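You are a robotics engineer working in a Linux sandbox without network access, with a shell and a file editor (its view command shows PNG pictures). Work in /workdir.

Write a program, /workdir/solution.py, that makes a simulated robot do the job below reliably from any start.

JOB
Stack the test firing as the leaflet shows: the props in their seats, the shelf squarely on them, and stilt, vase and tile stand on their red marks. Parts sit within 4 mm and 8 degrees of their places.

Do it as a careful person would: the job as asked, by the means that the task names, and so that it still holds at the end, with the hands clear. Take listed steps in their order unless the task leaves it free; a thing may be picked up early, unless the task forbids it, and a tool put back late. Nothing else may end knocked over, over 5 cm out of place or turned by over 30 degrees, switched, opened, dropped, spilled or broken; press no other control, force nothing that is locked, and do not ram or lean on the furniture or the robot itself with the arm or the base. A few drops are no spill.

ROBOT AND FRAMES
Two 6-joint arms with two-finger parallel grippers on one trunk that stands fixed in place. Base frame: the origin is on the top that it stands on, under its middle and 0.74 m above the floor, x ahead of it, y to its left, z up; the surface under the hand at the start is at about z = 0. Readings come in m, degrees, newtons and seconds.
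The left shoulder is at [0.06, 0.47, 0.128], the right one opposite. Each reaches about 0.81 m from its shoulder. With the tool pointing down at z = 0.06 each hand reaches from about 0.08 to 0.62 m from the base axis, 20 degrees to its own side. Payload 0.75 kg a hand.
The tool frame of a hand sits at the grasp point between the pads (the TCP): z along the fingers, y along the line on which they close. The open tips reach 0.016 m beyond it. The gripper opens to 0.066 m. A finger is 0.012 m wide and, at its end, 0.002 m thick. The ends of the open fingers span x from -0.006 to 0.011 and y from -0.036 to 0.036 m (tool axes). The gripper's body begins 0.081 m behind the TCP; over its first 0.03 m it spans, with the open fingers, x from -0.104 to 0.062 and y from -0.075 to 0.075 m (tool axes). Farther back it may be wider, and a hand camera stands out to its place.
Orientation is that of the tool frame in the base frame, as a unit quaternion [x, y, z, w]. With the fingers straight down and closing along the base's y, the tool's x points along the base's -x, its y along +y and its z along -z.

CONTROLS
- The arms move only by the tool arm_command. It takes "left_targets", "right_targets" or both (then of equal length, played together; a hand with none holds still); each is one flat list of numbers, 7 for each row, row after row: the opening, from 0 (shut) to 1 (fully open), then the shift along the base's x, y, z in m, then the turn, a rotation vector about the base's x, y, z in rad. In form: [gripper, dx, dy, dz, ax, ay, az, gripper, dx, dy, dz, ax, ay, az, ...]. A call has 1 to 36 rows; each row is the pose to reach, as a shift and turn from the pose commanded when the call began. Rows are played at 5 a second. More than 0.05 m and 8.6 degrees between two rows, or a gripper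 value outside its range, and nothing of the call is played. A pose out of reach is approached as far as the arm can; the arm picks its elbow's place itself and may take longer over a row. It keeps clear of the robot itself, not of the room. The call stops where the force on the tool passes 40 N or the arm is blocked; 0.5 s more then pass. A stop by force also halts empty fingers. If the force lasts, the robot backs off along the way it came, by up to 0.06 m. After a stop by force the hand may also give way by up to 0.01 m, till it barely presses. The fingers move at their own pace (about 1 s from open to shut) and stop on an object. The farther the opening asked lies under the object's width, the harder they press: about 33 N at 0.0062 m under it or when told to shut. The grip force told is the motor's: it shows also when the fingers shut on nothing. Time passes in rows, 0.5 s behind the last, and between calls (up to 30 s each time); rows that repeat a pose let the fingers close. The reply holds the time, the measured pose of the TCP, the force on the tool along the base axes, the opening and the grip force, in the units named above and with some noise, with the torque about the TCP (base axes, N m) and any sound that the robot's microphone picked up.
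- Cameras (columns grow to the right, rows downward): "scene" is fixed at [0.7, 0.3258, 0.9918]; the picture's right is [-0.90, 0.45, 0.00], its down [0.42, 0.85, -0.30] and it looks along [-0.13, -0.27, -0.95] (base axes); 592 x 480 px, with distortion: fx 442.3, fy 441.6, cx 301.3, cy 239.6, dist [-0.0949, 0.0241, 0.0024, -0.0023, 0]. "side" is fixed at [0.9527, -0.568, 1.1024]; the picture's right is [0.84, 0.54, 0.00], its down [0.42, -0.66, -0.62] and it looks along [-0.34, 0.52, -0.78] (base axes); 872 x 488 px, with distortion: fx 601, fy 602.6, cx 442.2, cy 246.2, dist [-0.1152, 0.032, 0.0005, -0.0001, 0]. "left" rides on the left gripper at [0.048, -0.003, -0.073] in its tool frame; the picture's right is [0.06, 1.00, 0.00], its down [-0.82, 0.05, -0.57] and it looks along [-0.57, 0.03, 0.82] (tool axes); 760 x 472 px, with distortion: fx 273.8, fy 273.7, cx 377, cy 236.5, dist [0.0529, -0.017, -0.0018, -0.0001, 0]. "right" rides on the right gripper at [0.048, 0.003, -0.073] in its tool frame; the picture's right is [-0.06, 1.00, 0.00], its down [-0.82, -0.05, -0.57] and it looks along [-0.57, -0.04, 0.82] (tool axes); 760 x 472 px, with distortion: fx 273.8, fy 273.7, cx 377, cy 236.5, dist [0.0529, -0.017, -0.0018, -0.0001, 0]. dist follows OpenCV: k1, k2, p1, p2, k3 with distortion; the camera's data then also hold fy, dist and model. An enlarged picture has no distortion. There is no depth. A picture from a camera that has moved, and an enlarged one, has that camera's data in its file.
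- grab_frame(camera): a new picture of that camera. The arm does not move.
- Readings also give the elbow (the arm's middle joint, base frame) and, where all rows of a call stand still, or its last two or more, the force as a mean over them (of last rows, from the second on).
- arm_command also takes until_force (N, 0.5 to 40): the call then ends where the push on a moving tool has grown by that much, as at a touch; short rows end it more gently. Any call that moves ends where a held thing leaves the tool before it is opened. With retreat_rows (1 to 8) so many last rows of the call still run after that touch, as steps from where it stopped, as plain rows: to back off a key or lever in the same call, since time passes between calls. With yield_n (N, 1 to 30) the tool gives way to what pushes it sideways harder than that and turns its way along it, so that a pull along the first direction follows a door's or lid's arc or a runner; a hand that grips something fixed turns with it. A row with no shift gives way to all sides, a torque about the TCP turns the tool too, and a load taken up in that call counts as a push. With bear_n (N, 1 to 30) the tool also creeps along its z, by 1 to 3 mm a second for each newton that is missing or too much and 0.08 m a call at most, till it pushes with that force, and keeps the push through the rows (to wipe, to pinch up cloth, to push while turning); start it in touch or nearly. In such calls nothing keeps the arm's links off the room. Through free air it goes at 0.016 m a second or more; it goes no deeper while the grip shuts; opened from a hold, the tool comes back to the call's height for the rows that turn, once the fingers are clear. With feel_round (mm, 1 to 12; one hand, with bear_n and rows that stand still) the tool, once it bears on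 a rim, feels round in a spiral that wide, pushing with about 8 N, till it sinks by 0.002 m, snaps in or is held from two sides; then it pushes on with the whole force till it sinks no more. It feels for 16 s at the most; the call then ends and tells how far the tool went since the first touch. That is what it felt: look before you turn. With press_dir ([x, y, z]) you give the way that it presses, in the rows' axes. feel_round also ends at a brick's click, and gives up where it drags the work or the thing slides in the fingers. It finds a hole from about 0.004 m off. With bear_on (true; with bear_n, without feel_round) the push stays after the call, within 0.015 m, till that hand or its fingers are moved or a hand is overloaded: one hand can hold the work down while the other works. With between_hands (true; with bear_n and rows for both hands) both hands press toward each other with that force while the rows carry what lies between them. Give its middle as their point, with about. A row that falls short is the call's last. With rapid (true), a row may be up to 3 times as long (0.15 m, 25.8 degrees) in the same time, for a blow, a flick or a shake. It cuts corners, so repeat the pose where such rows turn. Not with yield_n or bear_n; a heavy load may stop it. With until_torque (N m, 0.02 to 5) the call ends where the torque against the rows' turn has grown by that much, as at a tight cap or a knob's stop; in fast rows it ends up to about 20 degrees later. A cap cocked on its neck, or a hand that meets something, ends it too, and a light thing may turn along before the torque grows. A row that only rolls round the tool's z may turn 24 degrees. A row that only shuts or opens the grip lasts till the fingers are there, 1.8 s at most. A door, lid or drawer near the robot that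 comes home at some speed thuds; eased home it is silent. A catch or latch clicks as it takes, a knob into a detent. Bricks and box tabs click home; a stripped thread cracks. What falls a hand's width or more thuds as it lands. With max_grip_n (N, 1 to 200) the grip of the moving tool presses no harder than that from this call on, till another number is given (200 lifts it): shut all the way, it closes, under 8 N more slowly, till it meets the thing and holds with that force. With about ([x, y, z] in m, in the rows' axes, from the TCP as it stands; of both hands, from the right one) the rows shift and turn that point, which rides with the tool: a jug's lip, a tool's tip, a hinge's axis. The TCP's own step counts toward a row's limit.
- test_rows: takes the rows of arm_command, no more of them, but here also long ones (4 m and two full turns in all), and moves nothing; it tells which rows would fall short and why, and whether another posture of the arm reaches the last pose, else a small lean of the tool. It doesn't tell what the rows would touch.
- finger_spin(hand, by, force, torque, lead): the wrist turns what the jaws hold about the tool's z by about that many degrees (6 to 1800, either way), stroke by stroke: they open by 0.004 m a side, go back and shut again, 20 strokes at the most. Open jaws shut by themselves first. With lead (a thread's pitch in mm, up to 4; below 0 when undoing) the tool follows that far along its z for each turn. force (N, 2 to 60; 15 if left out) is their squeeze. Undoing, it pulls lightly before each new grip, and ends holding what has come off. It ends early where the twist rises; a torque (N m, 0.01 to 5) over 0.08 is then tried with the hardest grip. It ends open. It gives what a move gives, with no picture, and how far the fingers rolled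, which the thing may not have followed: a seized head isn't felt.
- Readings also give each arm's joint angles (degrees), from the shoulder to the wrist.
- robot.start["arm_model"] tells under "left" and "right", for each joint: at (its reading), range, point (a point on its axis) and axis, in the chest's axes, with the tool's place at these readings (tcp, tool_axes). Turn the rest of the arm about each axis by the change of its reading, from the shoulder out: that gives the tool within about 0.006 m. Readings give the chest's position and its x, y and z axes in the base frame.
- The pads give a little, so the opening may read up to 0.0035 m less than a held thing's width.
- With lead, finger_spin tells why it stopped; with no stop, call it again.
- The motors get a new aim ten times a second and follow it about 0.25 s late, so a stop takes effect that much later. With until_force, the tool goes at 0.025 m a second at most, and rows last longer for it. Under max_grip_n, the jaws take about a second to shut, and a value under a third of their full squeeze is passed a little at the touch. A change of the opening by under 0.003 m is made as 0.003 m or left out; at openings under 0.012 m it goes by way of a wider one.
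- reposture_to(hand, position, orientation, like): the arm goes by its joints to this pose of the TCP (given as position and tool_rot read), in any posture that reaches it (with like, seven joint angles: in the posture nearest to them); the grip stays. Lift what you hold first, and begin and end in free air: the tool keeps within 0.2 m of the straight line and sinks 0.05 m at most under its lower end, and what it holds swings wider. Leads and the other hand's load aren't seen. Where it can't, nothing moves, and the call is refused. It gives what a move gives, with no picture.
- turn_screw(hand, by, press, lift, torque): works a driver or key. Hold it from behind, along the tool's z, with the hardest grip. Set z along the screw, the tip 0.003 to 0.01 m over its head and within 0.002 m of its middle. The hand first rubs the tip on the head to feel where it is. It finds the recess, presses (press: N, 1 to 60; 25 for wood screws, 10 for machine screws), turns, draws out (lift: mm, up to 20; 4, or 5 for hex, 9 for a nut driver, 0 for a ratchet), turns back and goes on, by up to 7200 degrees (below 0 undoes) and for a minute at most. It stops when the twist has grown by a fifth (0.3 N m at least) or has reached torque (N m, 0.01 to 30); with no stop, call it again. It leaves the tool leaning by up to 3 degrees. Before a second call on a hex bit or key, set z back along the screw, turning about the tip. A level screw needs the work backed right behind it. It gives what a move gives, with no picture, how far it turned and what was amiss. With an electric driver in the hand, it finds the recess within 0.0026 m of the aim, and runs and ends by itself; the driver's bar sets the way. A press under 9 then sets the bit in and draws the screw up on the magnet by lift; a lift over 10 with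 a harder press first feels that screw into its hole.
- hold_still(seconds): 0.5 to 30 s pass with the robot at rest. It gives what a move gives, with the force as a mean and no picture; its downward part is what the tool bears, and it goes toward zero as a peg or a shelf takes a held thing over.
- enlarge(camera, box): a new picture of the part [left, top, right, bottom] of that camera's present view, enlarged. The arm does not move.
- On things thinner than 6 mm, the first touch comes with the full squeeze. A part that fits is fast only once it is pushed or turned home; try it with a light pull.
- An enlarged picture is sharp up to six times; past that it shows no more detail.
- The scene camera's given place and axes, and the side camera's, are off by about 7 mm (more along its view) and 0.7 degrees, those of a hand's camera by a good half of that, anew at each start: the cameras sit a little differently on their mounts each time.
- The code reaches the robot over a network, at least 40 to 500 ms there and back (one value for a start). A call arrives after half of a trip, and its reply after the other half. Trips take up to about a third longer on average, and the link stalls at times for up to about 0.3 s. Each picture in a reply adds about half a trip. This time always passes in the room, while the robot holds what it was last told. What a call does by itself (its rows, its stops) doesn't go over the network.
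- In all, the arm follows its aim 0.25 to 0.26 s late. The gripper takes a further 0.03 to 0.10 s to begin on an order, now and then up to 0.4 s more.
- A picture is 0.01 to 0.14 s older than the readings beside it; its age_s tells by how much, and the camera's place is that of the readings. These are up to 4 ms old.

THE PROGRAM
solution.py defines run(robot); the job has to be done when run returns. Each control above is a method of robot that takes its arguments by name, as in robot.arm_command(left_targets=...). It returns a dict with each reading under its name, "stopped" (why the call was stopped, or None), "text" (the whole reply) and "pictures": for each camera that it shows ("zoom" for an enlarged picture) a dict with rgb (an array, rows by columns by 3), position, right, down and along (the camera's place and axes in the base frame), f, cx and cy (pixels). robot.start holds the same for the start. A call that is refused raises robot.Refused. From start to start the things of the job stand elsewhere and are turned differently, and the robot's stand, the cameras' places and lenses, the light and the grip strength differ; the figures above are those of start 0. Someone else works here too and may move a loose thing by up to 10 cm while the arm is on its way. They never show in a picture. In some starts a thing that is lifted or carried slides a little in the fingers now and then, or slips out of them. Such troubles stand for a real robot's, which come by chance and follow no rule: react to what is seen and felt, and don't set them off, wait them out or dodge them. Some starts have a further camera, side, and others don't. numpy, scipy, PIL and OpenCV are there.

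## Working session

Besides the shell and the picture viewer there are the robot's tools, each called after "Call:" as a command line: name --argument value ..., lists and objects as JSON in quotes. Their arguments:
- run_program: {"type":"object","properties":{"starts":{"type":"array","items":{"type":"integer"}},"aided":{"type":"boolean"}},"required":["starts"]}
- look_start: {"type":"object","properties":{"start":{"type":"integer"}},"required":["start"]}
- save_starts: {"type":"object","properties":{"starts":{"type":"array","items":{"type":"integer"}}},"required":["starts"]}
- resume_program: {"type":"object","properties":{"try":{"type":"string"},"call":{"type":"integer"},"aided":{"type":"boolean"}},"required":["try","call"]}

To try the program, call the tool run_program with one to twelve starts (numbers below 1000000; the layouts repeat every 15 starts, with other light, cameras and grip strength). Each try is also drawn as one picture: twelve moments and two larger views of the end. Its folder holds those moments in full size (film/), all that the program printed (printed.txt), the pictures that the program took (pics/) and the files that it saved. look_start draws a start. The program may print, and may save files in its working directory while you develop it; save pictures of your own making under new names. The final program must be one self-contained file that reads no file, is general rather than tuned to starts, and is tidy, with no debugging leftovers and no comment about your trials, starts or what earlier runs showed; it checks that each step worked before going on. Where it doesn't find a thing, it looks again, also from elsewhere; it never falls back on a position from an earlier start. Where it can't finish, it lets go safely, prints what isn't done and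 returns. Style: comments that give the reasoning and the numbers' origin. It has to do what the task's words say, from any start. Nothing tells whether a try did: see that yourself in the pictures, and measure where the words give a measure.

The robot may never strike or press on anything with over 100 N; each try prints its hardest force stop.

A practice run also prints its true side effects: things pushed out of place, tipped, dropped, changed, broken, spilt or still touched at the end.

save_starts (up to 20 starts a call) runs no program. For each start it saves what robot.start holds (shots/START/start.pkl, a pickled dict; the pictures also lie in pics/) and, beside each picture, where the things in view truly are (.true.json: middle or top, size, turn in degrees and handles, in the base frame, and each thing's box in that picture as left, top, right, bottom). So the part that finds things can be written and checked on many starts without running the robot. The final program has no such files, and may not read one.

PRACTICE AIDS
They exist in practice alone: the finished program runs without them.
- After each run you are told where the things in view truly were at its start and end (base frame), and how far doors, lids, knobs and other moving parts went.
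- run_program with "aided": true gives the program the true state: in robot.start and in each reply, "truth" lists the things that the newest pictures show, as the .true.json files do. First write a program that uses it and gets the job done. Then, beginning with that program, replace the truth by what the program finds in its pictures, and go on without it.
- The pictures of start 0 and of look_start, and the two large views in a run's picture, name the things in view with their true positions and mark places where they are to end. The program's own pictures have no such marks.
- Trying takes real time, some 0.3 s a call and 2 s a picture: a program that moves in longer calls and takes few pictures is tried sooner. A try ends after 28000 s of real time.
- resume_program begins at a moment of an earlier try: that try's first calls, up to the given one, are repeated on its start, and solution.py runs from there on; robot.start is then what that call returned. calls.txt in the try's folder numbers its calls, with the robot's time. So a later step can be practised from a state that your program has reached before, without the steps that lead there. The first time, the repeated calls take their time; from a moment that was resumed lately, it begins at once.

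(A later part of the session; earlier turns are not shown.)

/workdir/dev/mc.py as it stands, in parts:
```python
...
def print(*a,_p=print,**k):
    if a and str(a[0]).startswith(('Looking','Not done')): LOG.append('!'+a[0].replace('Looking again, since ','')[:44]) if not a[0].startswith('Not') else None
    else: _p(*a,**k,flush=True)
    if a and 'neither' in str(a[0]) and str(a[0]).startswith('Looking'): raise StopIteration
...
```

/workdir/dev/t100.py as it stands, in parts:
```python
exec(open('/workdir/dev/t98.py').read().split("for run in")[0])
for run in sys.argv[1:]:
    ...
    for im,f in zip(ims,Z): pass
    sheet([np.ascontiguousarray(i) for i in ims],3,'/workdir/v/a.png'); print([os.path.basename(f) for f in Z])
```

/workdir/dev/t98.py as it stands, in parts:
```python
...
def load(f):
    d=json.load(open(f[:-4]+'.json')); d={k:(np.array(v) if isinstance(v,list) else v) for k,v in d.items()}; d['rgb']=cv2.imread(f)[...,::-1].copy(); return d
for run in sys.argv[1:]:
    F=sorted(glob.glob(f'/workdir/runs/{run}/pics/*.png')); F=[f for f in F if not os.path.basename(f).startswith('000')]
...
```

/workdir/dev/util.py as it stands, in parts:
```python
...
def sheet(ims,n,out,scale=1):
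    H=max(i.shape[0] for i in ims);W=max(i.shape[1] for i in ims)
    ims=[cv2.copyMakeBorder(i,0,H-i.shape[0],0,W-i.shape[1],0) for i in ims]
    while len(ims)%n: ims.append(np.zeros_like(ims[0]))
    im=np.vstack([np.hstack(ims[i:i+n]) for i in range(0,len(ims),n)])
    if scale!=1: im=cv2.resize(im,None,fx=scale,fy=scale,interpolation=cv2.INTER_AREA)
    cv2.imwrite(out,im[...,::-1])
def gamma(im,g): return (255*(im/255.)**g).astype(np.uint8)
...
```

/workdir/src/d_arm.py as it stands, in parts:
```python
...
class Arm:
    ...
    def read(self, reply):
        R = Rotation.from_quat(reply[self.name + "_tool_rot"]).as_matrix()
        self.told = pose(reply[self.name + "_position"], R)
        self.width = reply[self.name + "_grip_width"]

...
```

Call:
run_program --starts '[170,171,172,173,174,175,176,177,178,179,180,181]' --aided false

```text
start 170: the program ran to its end; ended at 953 s after 430 calls; force stops 0; side effects: none; picture: runs/056_start170/film.png
truly, at the start (base frame, m): kiln prop middle [0.54, -0.205, 0.044], turned 90.0 degrees; kiln prop middle [0.528, -0.143, 0.044], turned 90.0 degrees; kiln prop middle [0.54, -0.081, 0.044], turned 90.0 degrees; crown stilt middle [0.54, 0.25, 0.019], turned 90.0 degrees; glazed tea bowl middle [0.54, 0.345, 0.03], turned 90.0 degrees; slotted kiln shelf middle [0.4, 0.325, 0.047], turned 90.0 degrees; glazed bud vase middle [0.385, -0.2, 0.047], turned 90.0 degrees; tile stand middle [0.457, -0.11, 0.021], turned 90.0 degrees; dipped test tile middle [0.37, -0.06, 0.042], turned 90.0 degrees; dipped test tile middle [0.37, -0.12, 0.042], turned 90.0 degrees; test firing leaflet middle [0.168, 0.058, 0.133], turned 87.0 degrees; kiln floor slab middle [0.435, 0.09, 0.027],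 turned 90.0 degrees; kiln ware board middle [0.455, 0.09, 0.021], turned 90.0 degrees
truly, at the end (base frame, m): kiln prop middle [0.389, 0.091, 0.07], turned 124.0 degrees; kiln prop middle [0.478, 0.028, 0.07], turned 111.0 degrees; kiln prop middle [0.478, 0.152, 0.07], turned 80.0 degrees; crown stilt middle [0.454, 0.09, 0.049], turned -151.0 degrees; glazed tea bowl middle [0.455, 0.09, 0.074], turned -131.0 degrees; slotted kiln shelf middle [0.436, 0.091, 0.107], turned 90.0 degrees; glazed bud vase middle [0.399, 0.091, 0.147], turned 50.0 degrees; tile stand middle [0.475, 0.09, 0.121], turned 90.0 degrees; dipped test tile middle [0.475, 0.073, 0.142], turned 90.0 degrees; dipped test tile middle [0.475, 0.109, 0.142], turned 90.0 degrees

start 171: the program ran to its end; ended at 727 s after 399 calls; force stops 0; side effects: none; picture: runs/056_start171/film.png
truly, at the start (base frame, m): kiln prop middle [0.54, -0.205, 0.044], turned 90.0 degrees; kiln prop middle [0.528, -0.143, 0.044], turned 90.0 degrees; kiln prop middle [0.54, -0.081, 0.044], turned 90.0 degrees; crown stilt middle [0.54, 0.25, 0.019], turned 90.0 degrees; glazed tea bowl middle [0.54, 0.345, 0.03], turned 90.0 degrees; slotted kiln shelf middle [0.4, 0.325, 0.047], turned 90.0 degrees; glazed bud vase middle [0.385, -0.2, 0.047], turned 90.0 degrees; tile stand middle [0.457, -0.11, 0.021], turned 90.0 degrees; dipped test tile middle [0.37, -0.06, 0.042], turned 90.0 degrees; dipped test tile middle [0.37, -0.12, 0.042], turned 90.0 degrees; test firing leaflet middle [0.174, 0.041, 0.133], turned 85.0 degrees; kiln floor slab middle [0.435, 0.09, 0.027], turned 90.0 degrees; kiln ware board middle [0.455, 0.09, 0.021], turned 90.0 degrees
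truly, at the end (base frame, m): kiln prop middle [0.478, 0.028, 0.07], turned 150.0 degrees; kiln prop middle [0.389, 0.09, 0.07], turned 151.0 degrees; kiln prop middle [0.477, 0.152, 0.07], turned 139.0 degrees; crown stilt middle [0.452, 0.091, 0.049], turned -150.0 degrees; glazed tea bowl middle [0.453, 0.09, 0.074], turned -33.0 degrees; slotted kiln shelf middle [0.435, 0.091, 0.107], turned 90.0 degrees; glazed bud vase middle [0.398, 0.09, 0.147], turned -48.0 degrees; tile stand middle [0.475, 0.091, 0.121], turned 90.0 degrees; dipped test tile middle [0.475, 0.073, 0.142], turned 90.0 degrees; dipped test tile middle [0.475, 0.11, 0.142], turned 90.0 degrees

start 172: the program ran to its end; ended at 792 s after 412 calls; force stops 0; side effects: none; picture: runs/056_start172/film.png
truly, at the start (base frame, m): kiln prop middle [0.54, -0.205, 0.044], turned 90.0 degrees; kiln prop middle [0.528, -0.143, 0.044], turned 90.0 degrees; kiln prop middle [0.54, -0.081, 0.044], turned 90.0 degrees; crown stilt middle [0.54, 0.25, 0.019], turned 90.0 degrees; glazed tea bowl middle [0.54, 0.345, 0.03], turned 90.0 degrees; slotted kiln shelf middle [0.4, 0.325, 0.047], turned 90.0 degrees; glazed bud vase middle [0.385, -0.2, 0.047], turned 90.0 degrees; tile stand middle [0.457, -0.11, 0.021], turned 90.0 degrees; dipped test tile middle [0.37, -0.06, 0.042], turned 90.0 degrees; dipped test tile middle [0.37, -0.12, 0.042], turned 90.0 degrees; test firing leaflet middle [0.188, 0.105, 0.133], turned 90.0 degrees; kiln floor slab middle [0.435, 0.09, 0.027], turned 90.0 degrees; kiln ware board middle [0.455, 0.09, 0.021], turned 90.0 degrees
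truly, at the end (base frame, m): kiln prop middle [0.477, 0.028, 0.07], turned 120.0 degrees; kiln prop middle [0.389, 0.09, 0.07], turned 120.0 degrees; kiln prop middle [0.478, 0.151, 0.07], turned 91.0 degrees; crown stilt middle [0.454, 0.09, 0.049], turned -151.0 degrees; glazed tea bowl middle [0.455, 0.09, 0.074], turned -170.0 degrees; slotted kiln shelf middle [0.437, 0.089, 0.107], turned 90.0 degrees; glazed bud vase middle [0.398, 0.09, 0.147], turned 60.0 degrees; tile stand middle [0.476, 0.089, 0.121], turned 90.0 degrees; dipped test tile middle [0.476, 0.071, 0.142], turned 89.0 degrees; dipped test tile middle [0.476, 0.108, 0.142], turned 90.0 degrees

start 173: the program ran to its end; ended at 1113 s after 541 calls; force stops 0; side effects: none; picture: runs/056_start173/film.png
truly, at the start (base frame, m): kiln prop middle [0.54, -0.205, 0.044], turned 90.0 degrees; kiln prop middle [0.528, -0.143, 0.044], turned 90.0 degrees; kiln prop middle [0.54, -0.081, 0.044], turned 90.0 degrees; crown stilt middle [0.54, 0.25, 0.019], turned 90.0 degrees; glazed tea bowl middle [0.54, 0.345, 0.03], turned 90.0 degrees; slotted kiln shelf middle [0.4, 0.325, 0.047], turned 90.0 degrees; glazed bud vase middle [0.385, -0.2, 0.047], turned 90.0 degrees; tile stand middle [0.457, -0.11, 0.021], turned 90.0 degrees; dipped test tile middle [0.37, -0.06, 0.042], turned 90.0 degrees; dipped test tile middle [0.37, -0.12, 0.042], turned 90.0 degrees; test firing leaflet middle [0.164, 0.157, 0.133], turned 91.0 degrees; kiln floor slab middle [0.435, 0.09, 0.027], turned 90.0 degrees; kiln ware board middle [0.455, 0.09, 0.021], turned 90.0 degrees
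truly, at the end (base frame, m): kiln prop middle [0.389, 0.09, 0.07], turned 140.0 degrees; kiln prop middle [0.477, 0.029, 0.07], turned 127.0 degrees; kiln prop middle [0.478, 0.152, 0.07], turned 111.0 degrees; crown stilt middle [0.455, 0.09, 0.049], turned -149.0 degrees; glazed tea bowl middle [0.455, 0.09, 0.074], turned 81.0 degrees; slotted kiln shelf middle [0.436, 0.091, 0.107], turned 90.0 degrees; glazed bud vase middle [0.397, 0.091, 0.147], turned 130.0 degrees; tile stand middle [0.476, 0.091, 0.121], turned 91.0 degrees; dipped test tile middle [0.476, 0.073, 0.142], turned 90.0 degrees; dipped test tile middle [0.475, 0.109, 0.142], turned 91.0 degrees; test firing leaflet middle [0.164, 0.157, 0.133], turned 91.0 degrees
Looking again, since the right arm stopped: stopped in row 5 (right hand): the held thing left the tool; the commanded pose is now the measured one.
Looking again, since the stand is not where it was.

start 174: the program ran to its end; ended at 827 s after 444 calls; force stops 0; side effects: none; picture: runs/056_start174/film.png
truly, at the start (base frame, m): kiln prop middle [0.54, -0.205, 0.044], turned 90.0 degrees; kiln prop middle [0.528, -0.143, 0.044], turned 90.0 degrees; kiln prop middle [0.54, -0.081, 0.044], turned 90.0 degrees; crown stilt middle [0.54, 0.25, 0.019], turned 90.0 degrees; glazed tea bowl middle [0.54, 0.345, 0.03], turned 90.0 degrees; slotted kiln shelf middle [0.4, 0.325, 0.047], turned 90.0 degrees; glazed bud vase middle [0.385, -0.2, 0.047], turned 90.0 degrees; tile stand middle [0.457, -0.11, 0.021], turned 90.0 degrees; dipped test tile middle [0.37, -0.06, 0.042], turned 90.0 degrees; dipped test tile middle [0.37, -0.12, 0.042], turned 90.0 degrees; test firing leaflet middle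 [0.178, 0.063, 0.133], turned 86.0 degrees; kiln floor slab middle [0.435, 0.09, 0.027], turned 90.0 degrees; kiln ware board middle [0.455, 0.09, 0.021], turned 90.0 degrees
truly, at the end (base frame, m): kiln prop middle [0.389, 0.09, 0.07], turned 99.0 degrees; kiln prop middle [0.478, 0.028, 0.07], turned 82.0 degrees; kiln prop middle [0.477, 0.152, 0.07], turned 140.0 degrees; crown stilt middle [0.453, 0.09, 0.049], turned 90.0 degrees; glazed tea bowl middle [0.453, 0.09, 0.074], turned 150.0 degrees; slotted kiln shelf middle [0.434, 0.089, 0.107], turned 90.0 degrees; glazed bud vase middle [0.398, 0.089, 0.147], turned -20.0 degrees; tile stand middle [0.475, 0.089, 0.121], turned 90.0 degrees; dipped test tile middle [0.475, 0.072, 0.142], turned 91.0 degrees; dipped test tile middle [0.474, 0.108, 0.142], turned 90.0 degrees

start 175: the program ran to its end; ended at 789 s after 439 calls; force stops 0; side effects: none; picture: runs/056_start175/film.png
truly, at the start (base frame, m): kiln prop middle [0.54, -0.305, 0.044], turned 90.0 degrees; kiln prop middle [0.528, -0.243, 0.044], turned 90.0 degrees; kiln prop middle [0.54, -0.181, 0.044], turned 90.0 degrees; crown stilt middle [0.54, 0.15, 0.019], turned 90.0 degrees; glazed tea bowl middle [0.54, 0.245, 0.03], turned 90.0 degrees; slotted kiln shelf middle [0.4, 0.225, 0.047], turned 90.0 degrees; glazed bud vase middle [0.385, -0.3, 0.047], turned 90.0 degrees; tile stand middle [0.457, -0.21, 0.021], turned 90.0 degrees; dipped test tile middle [0.37, -0.16, 0.042], turned 90.0 degrees; dipped test tile middle [0.37, -0.22, 0.042], turned 90.0 degrees; test firing leaflet middle [0.186, 0.094, 0.133], turned 92.0 degrees; kiln floor slab middle [0.435, -0.01, 0.027], turned 90.0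 degrees; kiln ware board middle [0.455, -0.01, 0.021], turned 90.0 degrees
truly, at the end (base frame, m): kiln prop middle [0.478, -0.072, 0.07], turned 101.0 degrees; kiln prop middle [0.388, -0.011, 0.07], turned 59.0 degrees; kiln prop middle [0.478, 0.052, 0.07], turned 41.0 degrees; crown stilt middle [0.453, -0.01, 0.049], turned 90.0 degrees; glazed tea bowl middle [0.454, -0.01, 0.074], turned 10.0 degrees; slotted kiln shelf middle [0.435, -0.009, 0.107], turned 90.0 degrees; glazed bud vase middle [0.398, -0.01, 0.147], turned -110.0 degrees; tile stand middle [0.475, -0.01, 0.121], turned 91.0 degrees; dipped test tile middle [0.475, -0.029, 0.142], turned 90.0 degrees; dipped test tile middle [0.474, 0.007, 0.142], turned 90.0 degrees
Looking again, since the bowl is not where it was.

start 176: the program ran to its end; ended at 750 s after 396 calls; force stops 0; side effects: none; picture: runs/056_start176/film.png
truly, at the start (base frame, m): kiln prop middle [0.54, -0.205, 0.044], turned 90.0 degrees; kiln prop middle [0.528, -0.143, 0.044], turned 90.0 degrees; kiln prop middle [0.54, -0.081, 0.044], turned 90.0 degrees; crown stilt middle [0.54, 0.25, 0.019], turned 90.0 degrees; glazed tea bowl middle [0.54, 0.345, 0.03], turned 90.0 degrees; slotted kiln shelf middle [0.4, 0.325, 0.047], turned 90.0 degrees; glazed bud vase middle [0.385, -0.2, 0.047], turned 90.0 degrees; tile stand middle [0.457, -0.11, 0.021], turned 90.0 degrees; dipped test tile middle [0.37, -0.06, 0.042], turned 90.0 degrees; dipped test tile middle [0.37, -0.12, 0.042], turned 90.0 degrees; test firing leaflet middle [0.18, 0.077, 0.133], turned 93.0 degrees; kiln floor slab middle [0.435, 0.09, 0.027], turned 90.0 degrees; kiln ware board middle [0.455, 0.09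, 0.021], turned 90.0 degrees
truly, at the end (base frame, m): kiln prop middle [0.388, 0.091, 0.07], turned -159.0 degrees; kiln prop middle [0.478, 0.028, 0.07], turned 42.0 degrees; kiln prop middle [0.478, 0.152, 0.07], turned -84.0 degrees; crown stilt middle [0.454, 0.09, 0.049], turned -149.0 degrees; glazed tea bowl middle [0.453, 0.09, 0.074], turned -151.0 degrees; slotted kiln shelf middle [0.435, 0.09, 0.107], turned 90.0 degrees; glazed bud vase middle [0.398, 0.089, 0.147], turned 1.0 degrees; tile stand middle [0.476, 0.09, 0.121], turned 90.0 degrees; dipped test tile middle [0.476, 0.072, 0.142], turned 90.0 degrees; dipped test tile middle [0.475, 0.108, 0.142], turned 91.0 degrees

start 177: the program ran to its end; ended at 734 s after 408 calls; force stops 0; side effects: none; picture: runs/056_start177/film.png
truly, at the start (base frame, m): kiln prop middle [0.54, -0.205, 0.044], turned 90.0 degrees; kiln prop middle [0.528, -0.143, 0.044], turned 90.0 degrees; kiln prop middle [0.54, -0.081, 0.044], turned 90.0 degrees; crown stilt middle [0.54, 0.25, 0.019], turned 90.0 degrees; glazed tea bowl middle [0.54, 0.345, 0.03], turned 90.0 degrees; slotted kiln shelf middle [0.4, 0.325, 0.047], turned 90.0 degrees; glazed bud vase middle [0.385, -0.2, 0.047], turned 90.0 degrees; tile stand middle [0.457, -0.11, 0.021], turned 90.0 degrees; dipped test tile middle [0.37, -0.06, 0.042], turned 90.0 degrees; dipped test tile middle [0.37, -0.12, 0.042], turned 90.0 degrees; test firing leaflet middle [0.176, 0.074, 0.133], turned 86.0 degrees; kiln floor slab middle [0.435, 0.09, 0.027], turned 90.0 degrees; kiln ware board middle [0.455, 0.09, 0.021], turned 90.0 degrees
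truly, at the end (base frame, m): kiln prop middle [0.477, 0.028, 0.07], turned 140.0 degrees; kiln prop middle [0.388, 0.09, 0.07], turned 140.0 degrees; kiln prop middle [0.477, 0.152, 0.07], turned -61.0 degrees; crown stilt middle [0.452, 0.09, 0.049], turned 89.0 degrees; glazed tea bowl middle [0.452, 0.09, 0.074], turned -120.0 degrees; slotted kiln shelf middle [0.436, 0.09, 0.107], turned 90.0 degrees; glazed bud vase middle [0.399, 0.09, 0.147], turned -38.0 degrees; tile stand middle [0.476, 0.09, 0.121], turned 89.0 degrees; dipped test tile middle [0.476, 0.072, 0.142], turned 89.0 degrees; dipped test tile middle [0.476, 0.108, 0.142], turned 90.0 degrees

start 178: the program ran to its end; ended at 878 s after 433 calls; force stops 0; side effects: none; picture: runs/056_start178/film.png
truly, at the start (base frame, m): kiln prop middle [0.54, -0.205, 0.044], turned 90.0 degrees; kiln prop middle [0.528, -0.143, 0.044], turned 90.0 degrees; kiln prop middle [0.54, -0.081, 0.044], turned 90.0 degrees; crown stilt middle [0.54, 0.25, 0.019], turned 90.0 degrees; glazed tea bowl middle [0.54, 0.345, 0.03], turned 90.0 degrees; slotted kiln shelf middle [0.4, 0.325, 0.047], turned 90.0 degrees; glazed bud vase middle [0.385, -0.2, 0.047], turned 90.0 degrees; tile stand middle [0.457, -0.11, 0.021], turned 90.0 degrees; dipped test tile middle [0.37, -0.06, 0.042], turned 90.0 degrees; dipped test tile middle [0.37, -0.12, 0.042], turned 90.0 degrees; test firing leaflet middle [0.172, 0.124, 0.133], turned 94.0 degrees; kiln floor slab middle [0.435, 0.09, 0.027], turned 90.0 degrees; kiln ware board middle [0.455, 0.09, 0.021], turned 90.0 degrees
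truly, at the end (base frame, m): kiln prop middle [0.478, 0.029, 0.07], turned 151.0 degrees; kiln prop middle [0.388, 0.091, 0.07], turned 150.0 degrees; kiln prop middle [0.477, 0.152, 0.07], turned 60.0 degrees; crown stilt middle [0.454, 0.09, 0.049], turned -28.0 degrees; glazed tea bowl middle [0.454, 0.089, 0.074], turned -90.0 degrees; slotted kiln shelf middle [0.436, 0.09, 0.107], turned 90.0 degrees; glazed bud vase middle [0.399, 0.091, 0.147], turned -9.0 degrees; tile stand middle [0.476, 0.091, 0.121], turned 89.0 degrees; dipped test tile middle [0.475, 0.072, 0.142], turned 89.0 degrees; dipped test tile middle [0.476, 0.109, 0.142], turned 90.0 degrees

start 179: the program ran to its end; ended at 836 s after 396 calls; force stops 0; side effects: none; picture: runs/056_start179/film.png
truly, at the start (base frame, m): kiln prop middle [0.54, -0.205, 0.044], turned 90.0 degrees; kiln prop middle [0.528, -0.143, 0.044], turned 90.0 degrees; kiln prop middle [0.54, -0.081, 0.044], turned 90.0 degrees; crown stilt middle [0.54, 0.25, 0.019], turned 90.0 degrees; glazed tea bowl middle [0.54, 0.345, 0.03], turned 90.0 degrees; slotted kiln shelf middle [0.4, 0.325, 0.047], turned 90.0 degrees; glazed bud vase middle [0.385, -0.2, 0.047], turned 90.0 degrees; tile stand middle [0.457, -0.11, 0.021], turned 90.0 degrees; dipped test tile middle [0.37, -0.06, 0.042], turned 90.0 degrees; dipped test tile middle [0.37, -0.12, 0.042], turned 90.0 degrees; test firing leaflet middle [0.193, 0.155, 0.133], turned 88.0 degrees; kiln floor slab middle [0.435, 0.09, 0.027], turned 90.0 degrees; kiln ware board middle [0.455, 0.09, 0.021], turned 90.0 degrees
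truly, at the end (base frame, m): kiln prop middle [0.389, 0.091, 0.07], turned 150.0 degrees; kiln prop middle [0.477, 0.028, 0.07], turned 140.0 degrees; kiln prop middle [0.478, 0.152, 0.07], turned 140.0 degrees; crown stilt middle [0.452, 0.09, 0.049], turned -27.0 degrees; glazed tea bowl middle [0.453, 0.09, 0.074], turned -146.0 degrees; slotted kiln shelf middle [0.435, 0.089, 0.107], turned 90.0 degrees; glazed bud vase middle [0.398, 0.091, 0.147], turned -30.0 degrees; tile stand middle [0.475, 0.09, 0.121], turned 91.0 degrees; dipped test tile middle [0.475, 0.073, 0.142], turned 90.0 degrees; dipped test tile middle [0.474, 0.109, 0.142], turned 91.0 degrees; test firing leaflet middle [0.193, 0.155, 0.133], turned 88.0 degrees

start 180: the program ran to its end; ended at 807 s after 412 calls; force stops 0; side effects: none; picture: runs/056_start180/film.png
truly, at the start (base frame, m): kiln prop middle [0.54, -0.205, 0.044], turned 90.0 degrees; kiln prop middle [0.528, -0.143, 0.044], turned 90.0 degrees; kiln prop middle [0.54, -0.081, 0.044], turned 90.0 degrees; crown stilt middle [0.54, 0.25, 0.019], turned 90.0 degrees; glazed tea bowl middle [0.54, 0.345, 0.03], turned 90.0 degrees; slotted kiln shelf middle [0.4, 0.325, 0.047], turned 90.0 degrees; glazed bud vase middle [0.385, -0.2, 0.047], turned 90.0 degrees; tile stand middle [0.457, -0.11, 0.021], turned 90.0 degrees; dipped test tile middle [0.37, -0.06, 0.042], turned 90.0 degrees; dipped test tile middle [0.37, -0.12, 0.042], turned 90.0 degrees; test firing leaflet middle [0.181, 0.025, 0.133], turned 89.0 degrees; kiln floor slab middle [0.435, 0.09, 0.027], turned 90.0 degrees; kiln ware board middle [0.455, 0.09, 0.021], turned 90.0 degrees
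truly, at the end (base frame, m): kiln prop middle [0.389, 0.09, 0.07], turned 110.0 degrees; kiln prop middle [0.477, 0.028, 0.07], turned 100.0 degrees; kiln prop middle [0.478, 0.152, 0.07], turned -120.0 degrees; crown stilt middle [0.453, 0.09, 0.049], turned 89.0 degrees; glazed tea bowl middle [0.454, 0.091, 0.074], turned 85.0 degrees; slotted kiln shelf middle [0.436, 0.09, 0.107], turned 90.0 degrees; glazed bud vase middle [0.399, 0.091, 0.147], turned 50.0 degrees; tile stand middle [0.475, 0.091, 0.121], turned 89.0 degrees; dipped test tile middle [0.474, 0.073, 0.142], turned 90.0 degrees; dipped test tile middle [0.476, 0.109, 0.142], turned 89.0 degrees
Looking again, since the bowl is not where it was.

start 181: the program ran to its end; ended at 1175 s after 576 calls; force stops 0; side effects: none; picture: runs/056_start181/film.png
truly, at the start (base frame, m): kiln prop middle [0.54, -0.205, 0.044], turned 90.0 degrees; kiln prop middle [0.528, -0.143, 0.044], turned 90.0 degrees; kiln prop middle [0.54, -0.081, 0.044], turned 90.0 degrees; crown stilt middle [0.54, 0.25, 0.019], turned 90.0 degrees; glazed tea bowl middle [0.54, 0.345, 0.03], turned 90.0 degrees; slotted kiln shelf middle [0.4, 0.325, 0.047], turned 90.0 degrees; glazed bud vase middle [0.385, -0.2, 0.047], turned 90.0 degrees; tile stand middle [0.457, -0.11, 0.021], turned 90.0 degrees; dipped test tile middle [0.37, -0.06, 0.042], turned 90.0 degrees; dipped test tile middle [0.37, -0.12, 0.042], turned 90.0 degrees; test firing leaflet middle [0.19, 0.134, 0.133], turned 88.0 degrees; kiln floor slab middle [0.435, 0.09, 0.027], turned 90.0 degrees; kiln ware board middle [0.455, 0.09, 0.021], turned 90.0 degrees
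truly, at the end (base frame, m): kiln prop middle [0.477, 0.029, 0.07], turned 125.0 degrees; kiln prop middle [0.389, 0.09, 0.07], turned 135.0 degrees; kiln prop middle [0.477, 0.152, 0.07], turned 161.0 degrees; crown stilt middle [0.453, 0.09, 0.049], turned -150.0 degrees; glazed tea bowl middle [0.453, 0.09, 0.074], turned -19.0 degrees; slotted kiln shelf middle [0.435, 0.088, 0.107], turned 90.0 degrees; glazed bud vase middle [0.398, 0.088, 0.147], turned 139.0 degrees; tile stand middle [0.476, 0.088, 0.121], turned 89.0 degrees; dipped test tile middle [0.475, 0.07, 0.142], turned 90.0 degrees; dipped test tile middle [0.476, 0.106, 0.142], turned 90.0 degrees
Looking again, since the bowl is not where it was.
Looking again, since the prop is not where it was.
Looking again, since the stand is not where it was.
Looking again, since the stand is not where it was.
```

View /workdir/runs/056_start181/film.png

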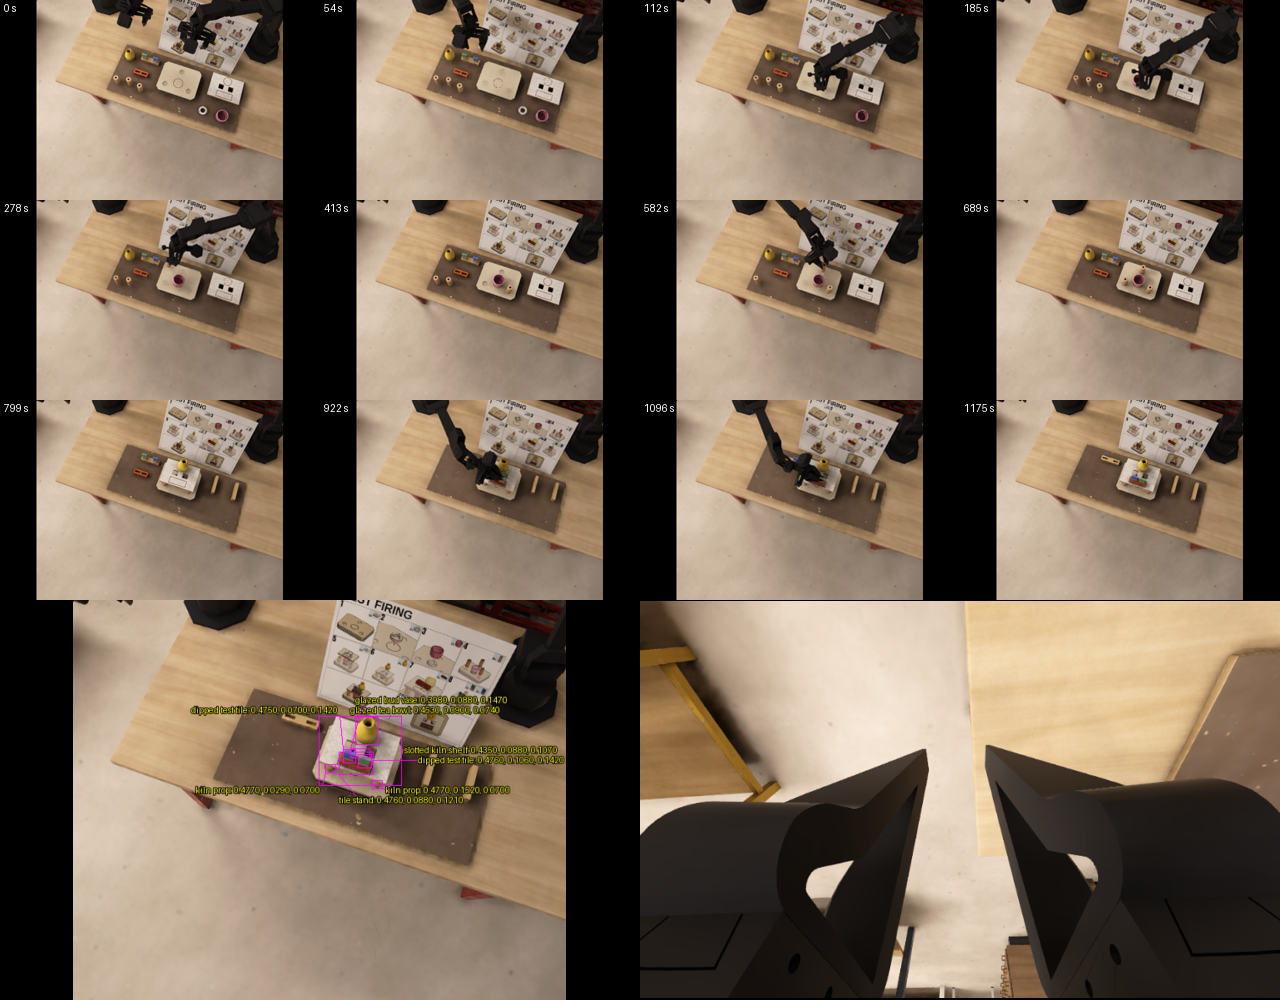

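```bash
cd /workdir; cat > dev/t102.py <<'E'
exec(open('/workdir/dev/t98.py').read().split("for run in")[0])
run=sys.argv[1]; F=sorted(glob.glob(f'/workdir/runs/{run}/pics/*_scene.png'))[1:]
ims=[]
x0,y0,x1,y1=map(int,sys.argv[2:6])
for f in F:
    im=cv2.resize(load(f)['rgb'][y0:y1,x0:x1],(380,int(380*(y1-y0)/(x1-x0))),interpolation=cv2.INTER_CUBIC); im=np.ascontiguousarray(gamma(im,0.8))
    cv2.putText(im,os.path.basename(f)[:3],(4,18),0,0.6,(255,255,0),2); ims.append(im)
sheet(ims,4,'/workdir/v/a.png'); print(len(F))
E
python -c "
import cv2;print(cv2.imread('runs/056_start181/pics/000_scene.png').shape,cv2.imread('runs/056_start173/pics/000_scene.png').shape)"
```

```text
(480, 592, 3) (480, 592, 3)
```

```bash
cd /workdir; python dev/t102.py 056_start181 160 100 510 330; cp v/a.png v/b.png; ls runs/056_start181/pics | grep png | sed 's/.png//;s/_zoom/z/;s/_left/L/;s/_right/R/;s/_scene/S\n/' | tr '\n' ' ' | sed 's/S /S\n/g' | cut -c1-330
```

```text
17
000L 000R 000S
 000_side 005S
 006z 007z 008z 009z 010z 011z 013z 014z 015z 017z 020L 022L 025L 029z 033R 036R 038R 046L 048L 051L 054L 060L 061z 064L 065z 067L 068z 072L 076S
 077z 078z 079z 080z 081z 082z 086L 088L 090L 094L 099L 100z 103L 104z 106L 107z 110L 111z 114L 115z 118L 122S
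 123z 124z 125z 126z 127z 132R 134R 137R 141R 142z 144R 145z 148R 149z 152R 156S
 157z 158z 159z 160z 161z 166L 169L 172L 176L 177z 179L 180z 183L 184z 186L 187z 191L 193S
 194z 195z 196z 197z 198z 201R 204R 208R 211R 212z 215R 216z 219R 220z 222R 223z 227R 228z 230R 231z 233R 234z 238R 240S
 241z 242z 243z 244z 245z 249R 251R 255R 260S
 261z 262z 263z 264z 265z 267R 269z 270z 272z 273z 275R 282R 284R 287R 290R 291z 294R 295z 298R 299z 302R 303z 306R 310S
 311z 312z 313z 314z 315z 318R 320R 323R 326R 327z 329R 331z 334R 335z 338R 339z 342R 343z 346R 350S
 351z 352z 353z 354z 357L 359L 361L 364L 367L 368z 370L 371z 373L 374z 378L 381S
 382z 383z 384z 388R 390R 392R 395R 398R 399z 401R 402z 405R 406z 409R 412S
 413z 414z 417R 419S
 420z 421z 422z 423z 424z 425z 426z 427z 430R 432R 434R 437R 440R 441z 443R 444z 446R 447z 451R 454S
 455z 456z 460R 462R 464R 467R 470R 471z 473R 474z 477R 478z 481R 482z 487R 488z 490R 491z 493R 494z 496R 497z 499R 500z 503R 504z 507R 508z 511R 512z 514R 515z 518R 521S
 522z 523z 527L 529L 532L 535L 536z 538L 539z 541L 542z 545L 548S
 549z 550z 554R 556R 558R 561R 564R 565z 567R 568z 571R 572z 574R 575z 579R 580z 584R 587S
 588z 589z 593R 595R 597R 600R 603R 604z 606R 607z 610R 611z 613R 614z 616R 617z 620R 624S
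 625z 
```

View /workdir/v/b.png

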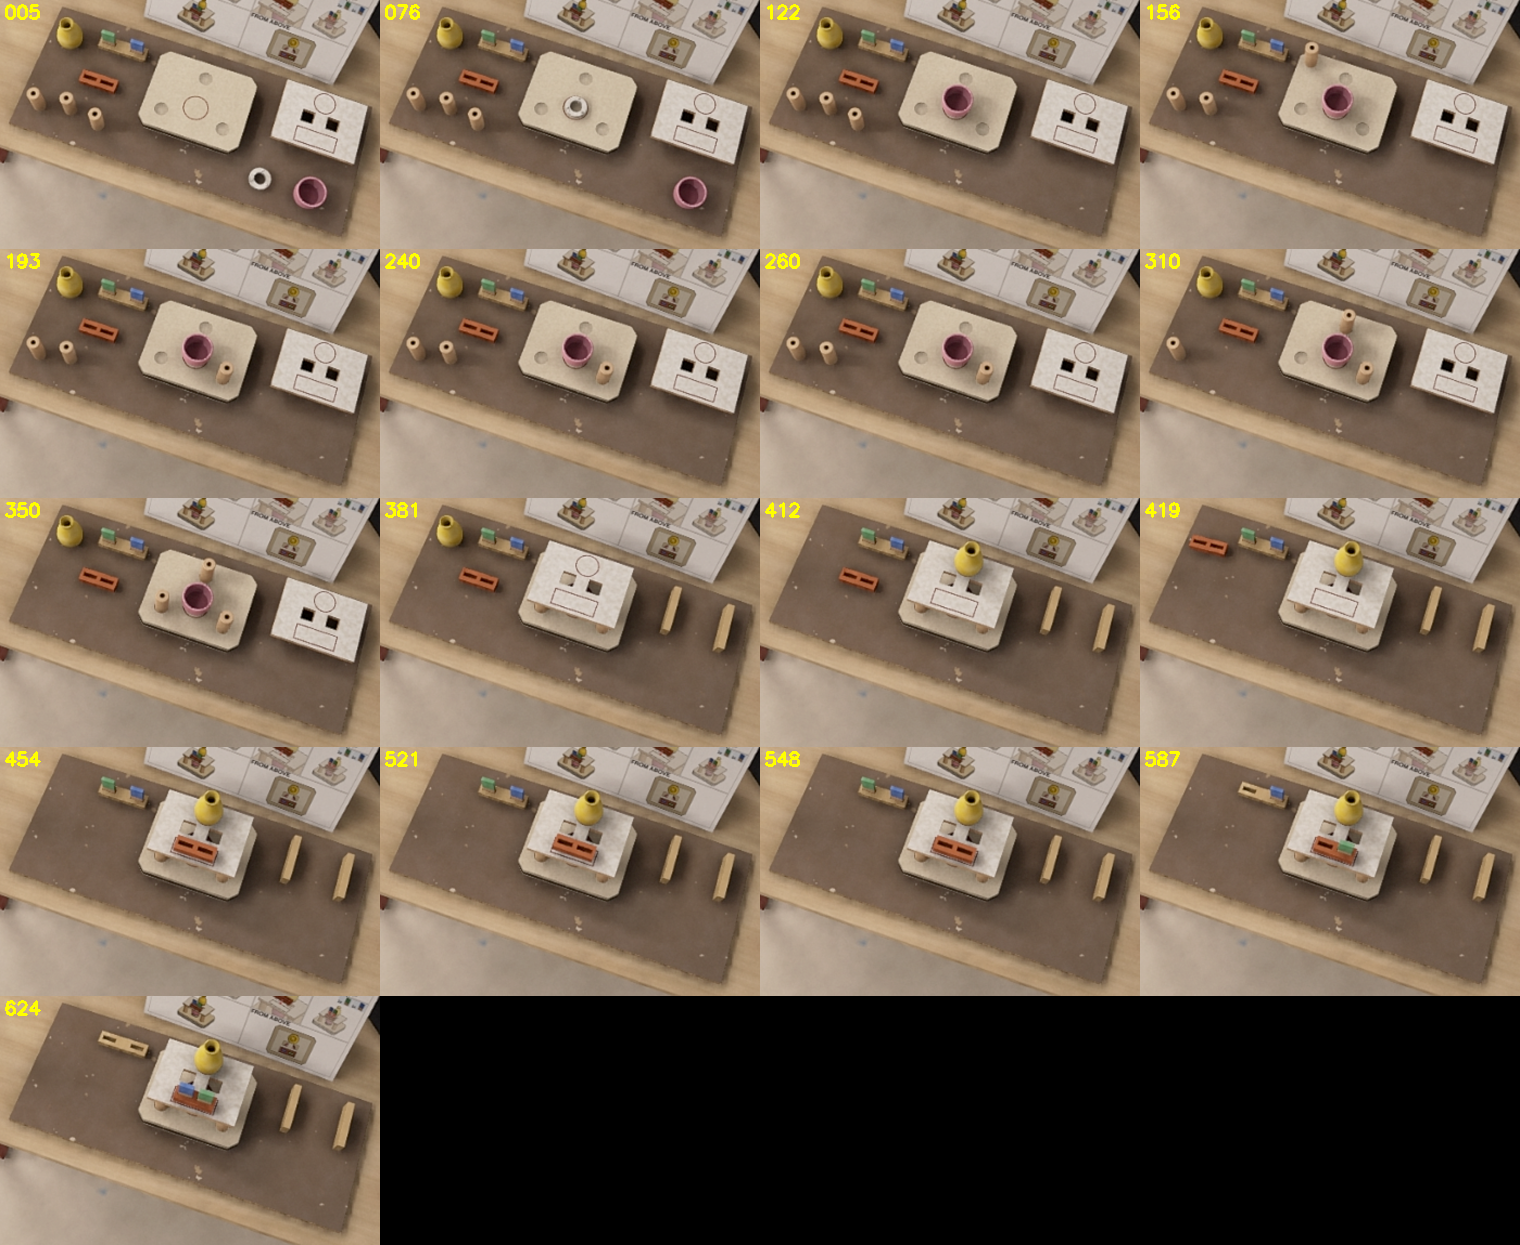

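```bash
cd /workdir; cat > dev/t103.py <<'E'
exec(open('/workdir/dev/t98.py').read().split("for run in")[0])
run=sys.argv[1]; ims=[]
for n in sys.argv[2:]:
    f=glob.glob(f'/workdir/runs/{run}/pics/{n}_*.png')[0]; im=load(f)['rgb']
    im=im[90:390,146:446] if 'zoom' in f else im[0:300,230:530]
    im=np.ascontiguousarray(gamma(im,0.8)); cv2.putText(im,n,(4,18),0,0.6,(255,255,0),2); ims.append(im)
sheet(ims,5,'/workdir/v/a.png')
E
python dev/t103.py 056_start181 455 474 478 482 488 491 494 497 500 504 473 477 481 487 490 493 496 499 503 522
```

```text
(no output)
```

View /workdir/v/a.png

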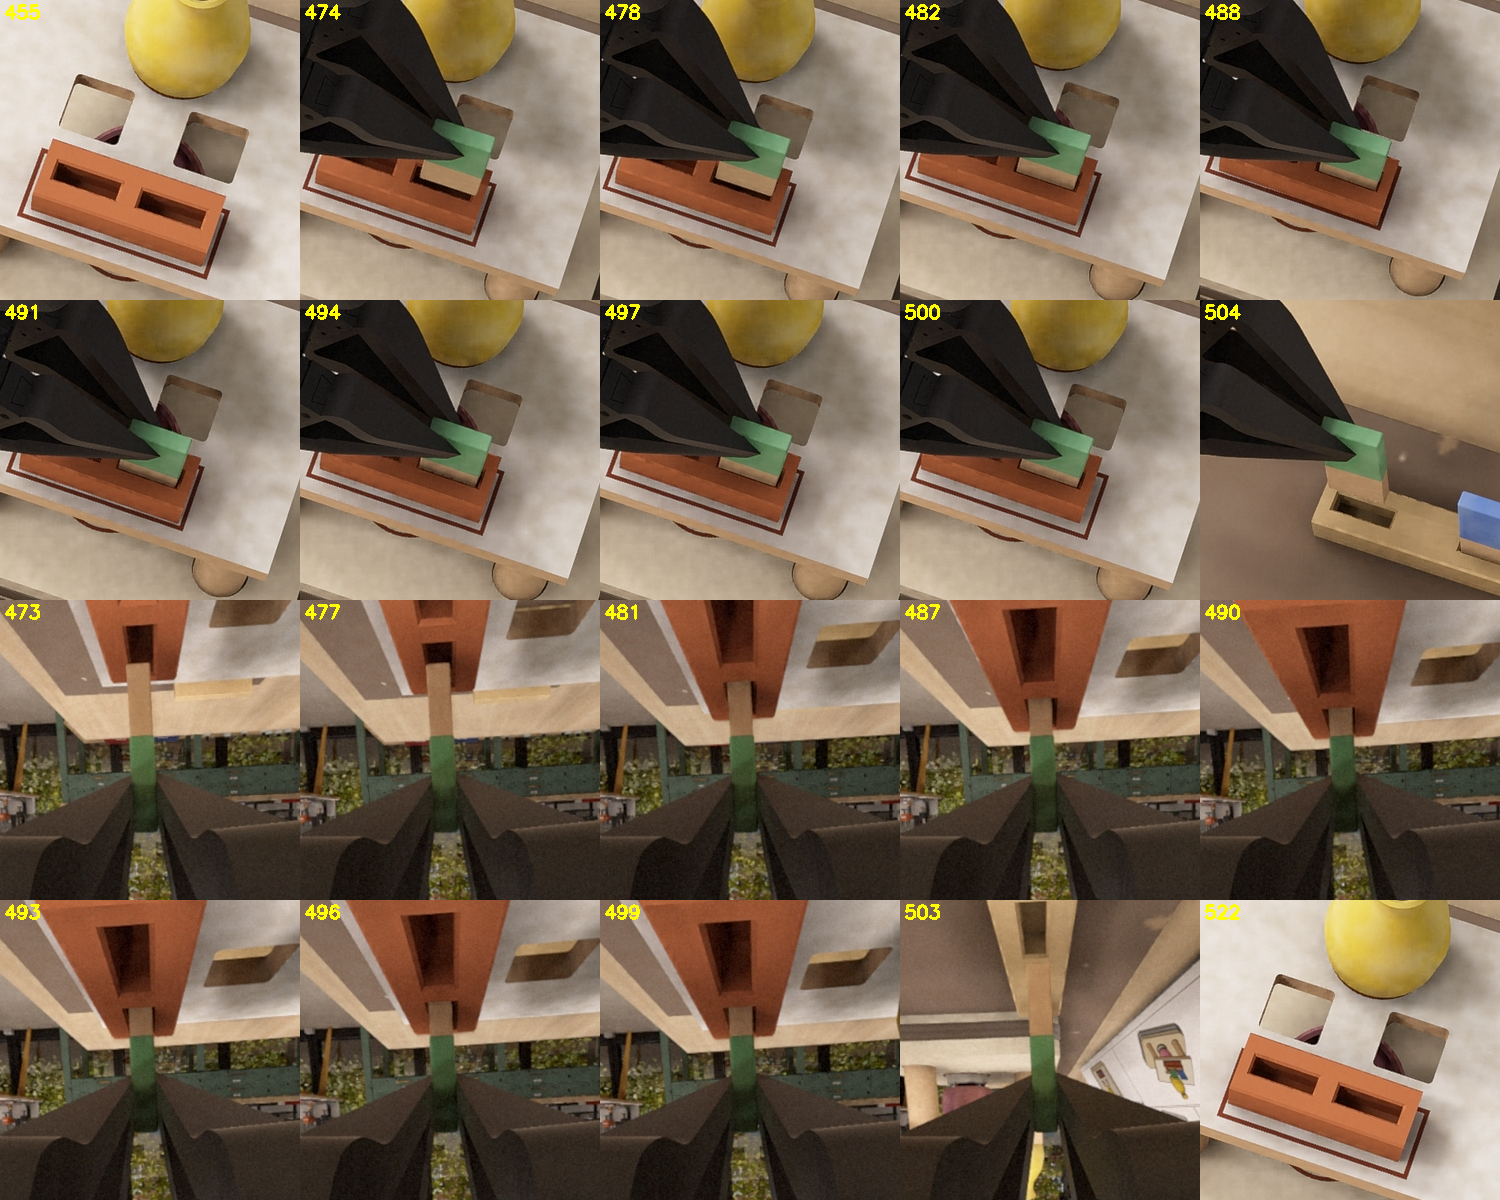

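```bash
cd /workdir; python dev/t102.py 056_start173 100 60 560 400; python - <<'E'
import cv2
im=cv2.imread('/workdir/v/a.png'); cv2.imwrite('/workdir/v/b.png',cv2.resize(im,None,fx=0.8,fy=0.8,interpolation=cv2.INTER_AREA))
E
```

```text
15
```

View /workdir/v/b.png

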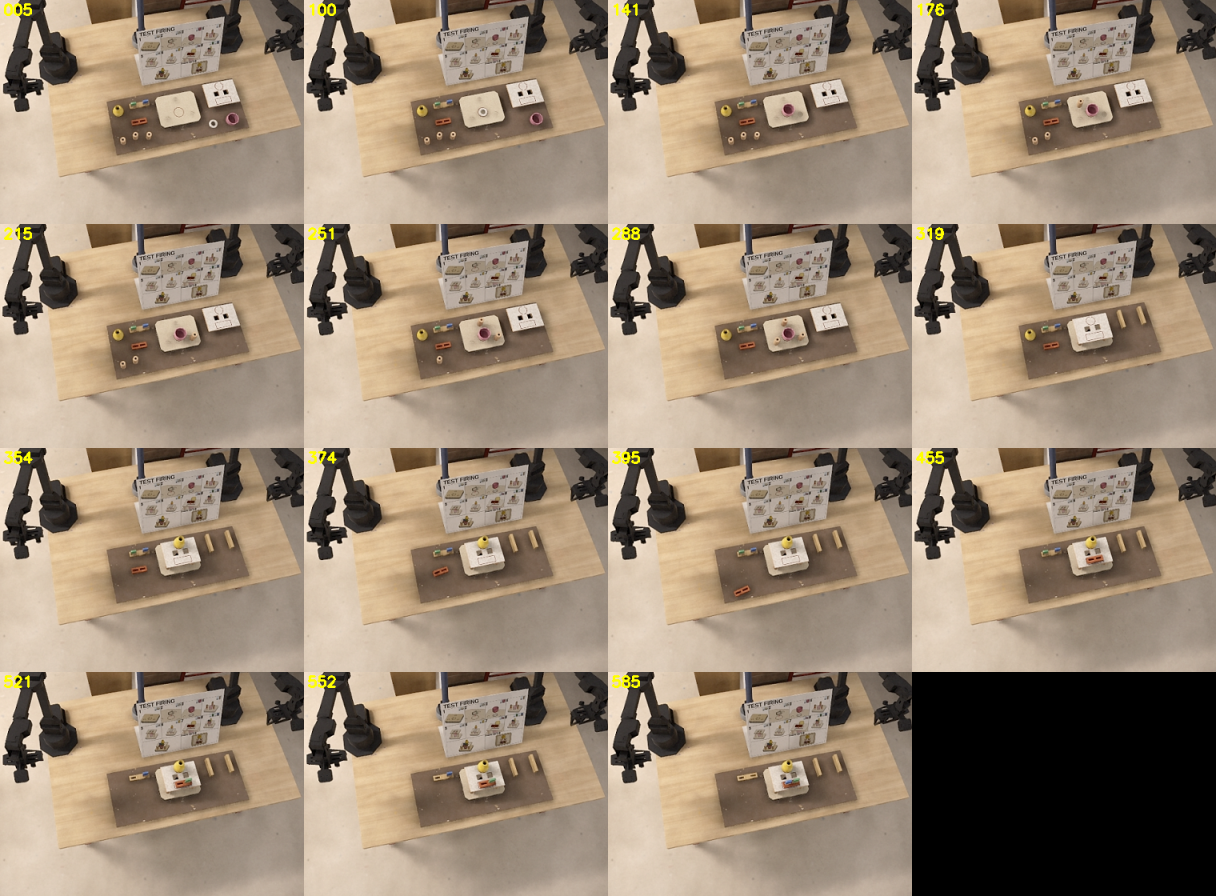

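```bash
cd /workdir && cmp solution.py bak/final_candidate_3.py && echo same && wc solution.py && python3 -m py_compile solution.py && grep -nE "open\(|imwrite|imread|pickle|truth|\.save\(" solution.py; ls; ls -d */ | head -30; ls runs 2>/dev/null | tail -20
```

```text
same
  2311  14411 113242 solution.py
__pycache__
bak
dev
pics
runs
shots
solution.py
src
start0
v
__pycache__/
bak/
dev/
pics/
runs/
shots/
src/
start0/
v/
055_start162
055_start163
055_start164
055_start165
055_start166
055_start167
055_start168
055_start169
056_start170
056_start171
056_start172
056_start173
056_start174
056_start175
056_start176
056_start177
056_start178
056_start179
056_start180
056_start181
```

```bash
cd /workdir && cat dev/t102.py; cat dev/t103.py
```

```text
exec(open('/workdir/dev/t98.py').read().split("for run in")[0])
run=sys.argv[1]; F=sorted(glob.glob(f'/workdir/runs/{run}/pics/*_scene.png'))[1:]
ims=[]
x0,y0,x1,y1=map(int,sys.argv[2:6])
for f in F:
    im=cv2.resize(load(f)['rgb'][y0:y1,x0:x1],(380,int(380*(y1-y0)/(x1-x0))),interpolation=cv2.INTER_CUBIC); im=np.ascontiguousarray(gamma(im,0.8))
    cv2.putText(im,os.path.basename(f)[:3],(4,18),0,0.6,(255,255,0),2); ims.append(im)
sheet(ims,4,'/workdir/v/a.png'); print(len(F))
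exec(open('/workdir/dev/t98.py').read().split("for run in")[0])
run=sys.argv[1]; ims=[]
for n in sys.argv[2:]:
    f=glob.glob(f'/workdir/runs/{run}/pics/{n}_*.png')[0]; im=load(f)['rgb']
    im=im[90:390,146:446] if 'zoom' in f else im[0:300,230:530]
    im=np.ascontiguousarray(gamma(im,0.8)); cv2.putText(im,n,(4,18),0,0.6,(255,255,0),2); ims.append(im)
sheet(ims,5,'/workdir/v/a.png')
```

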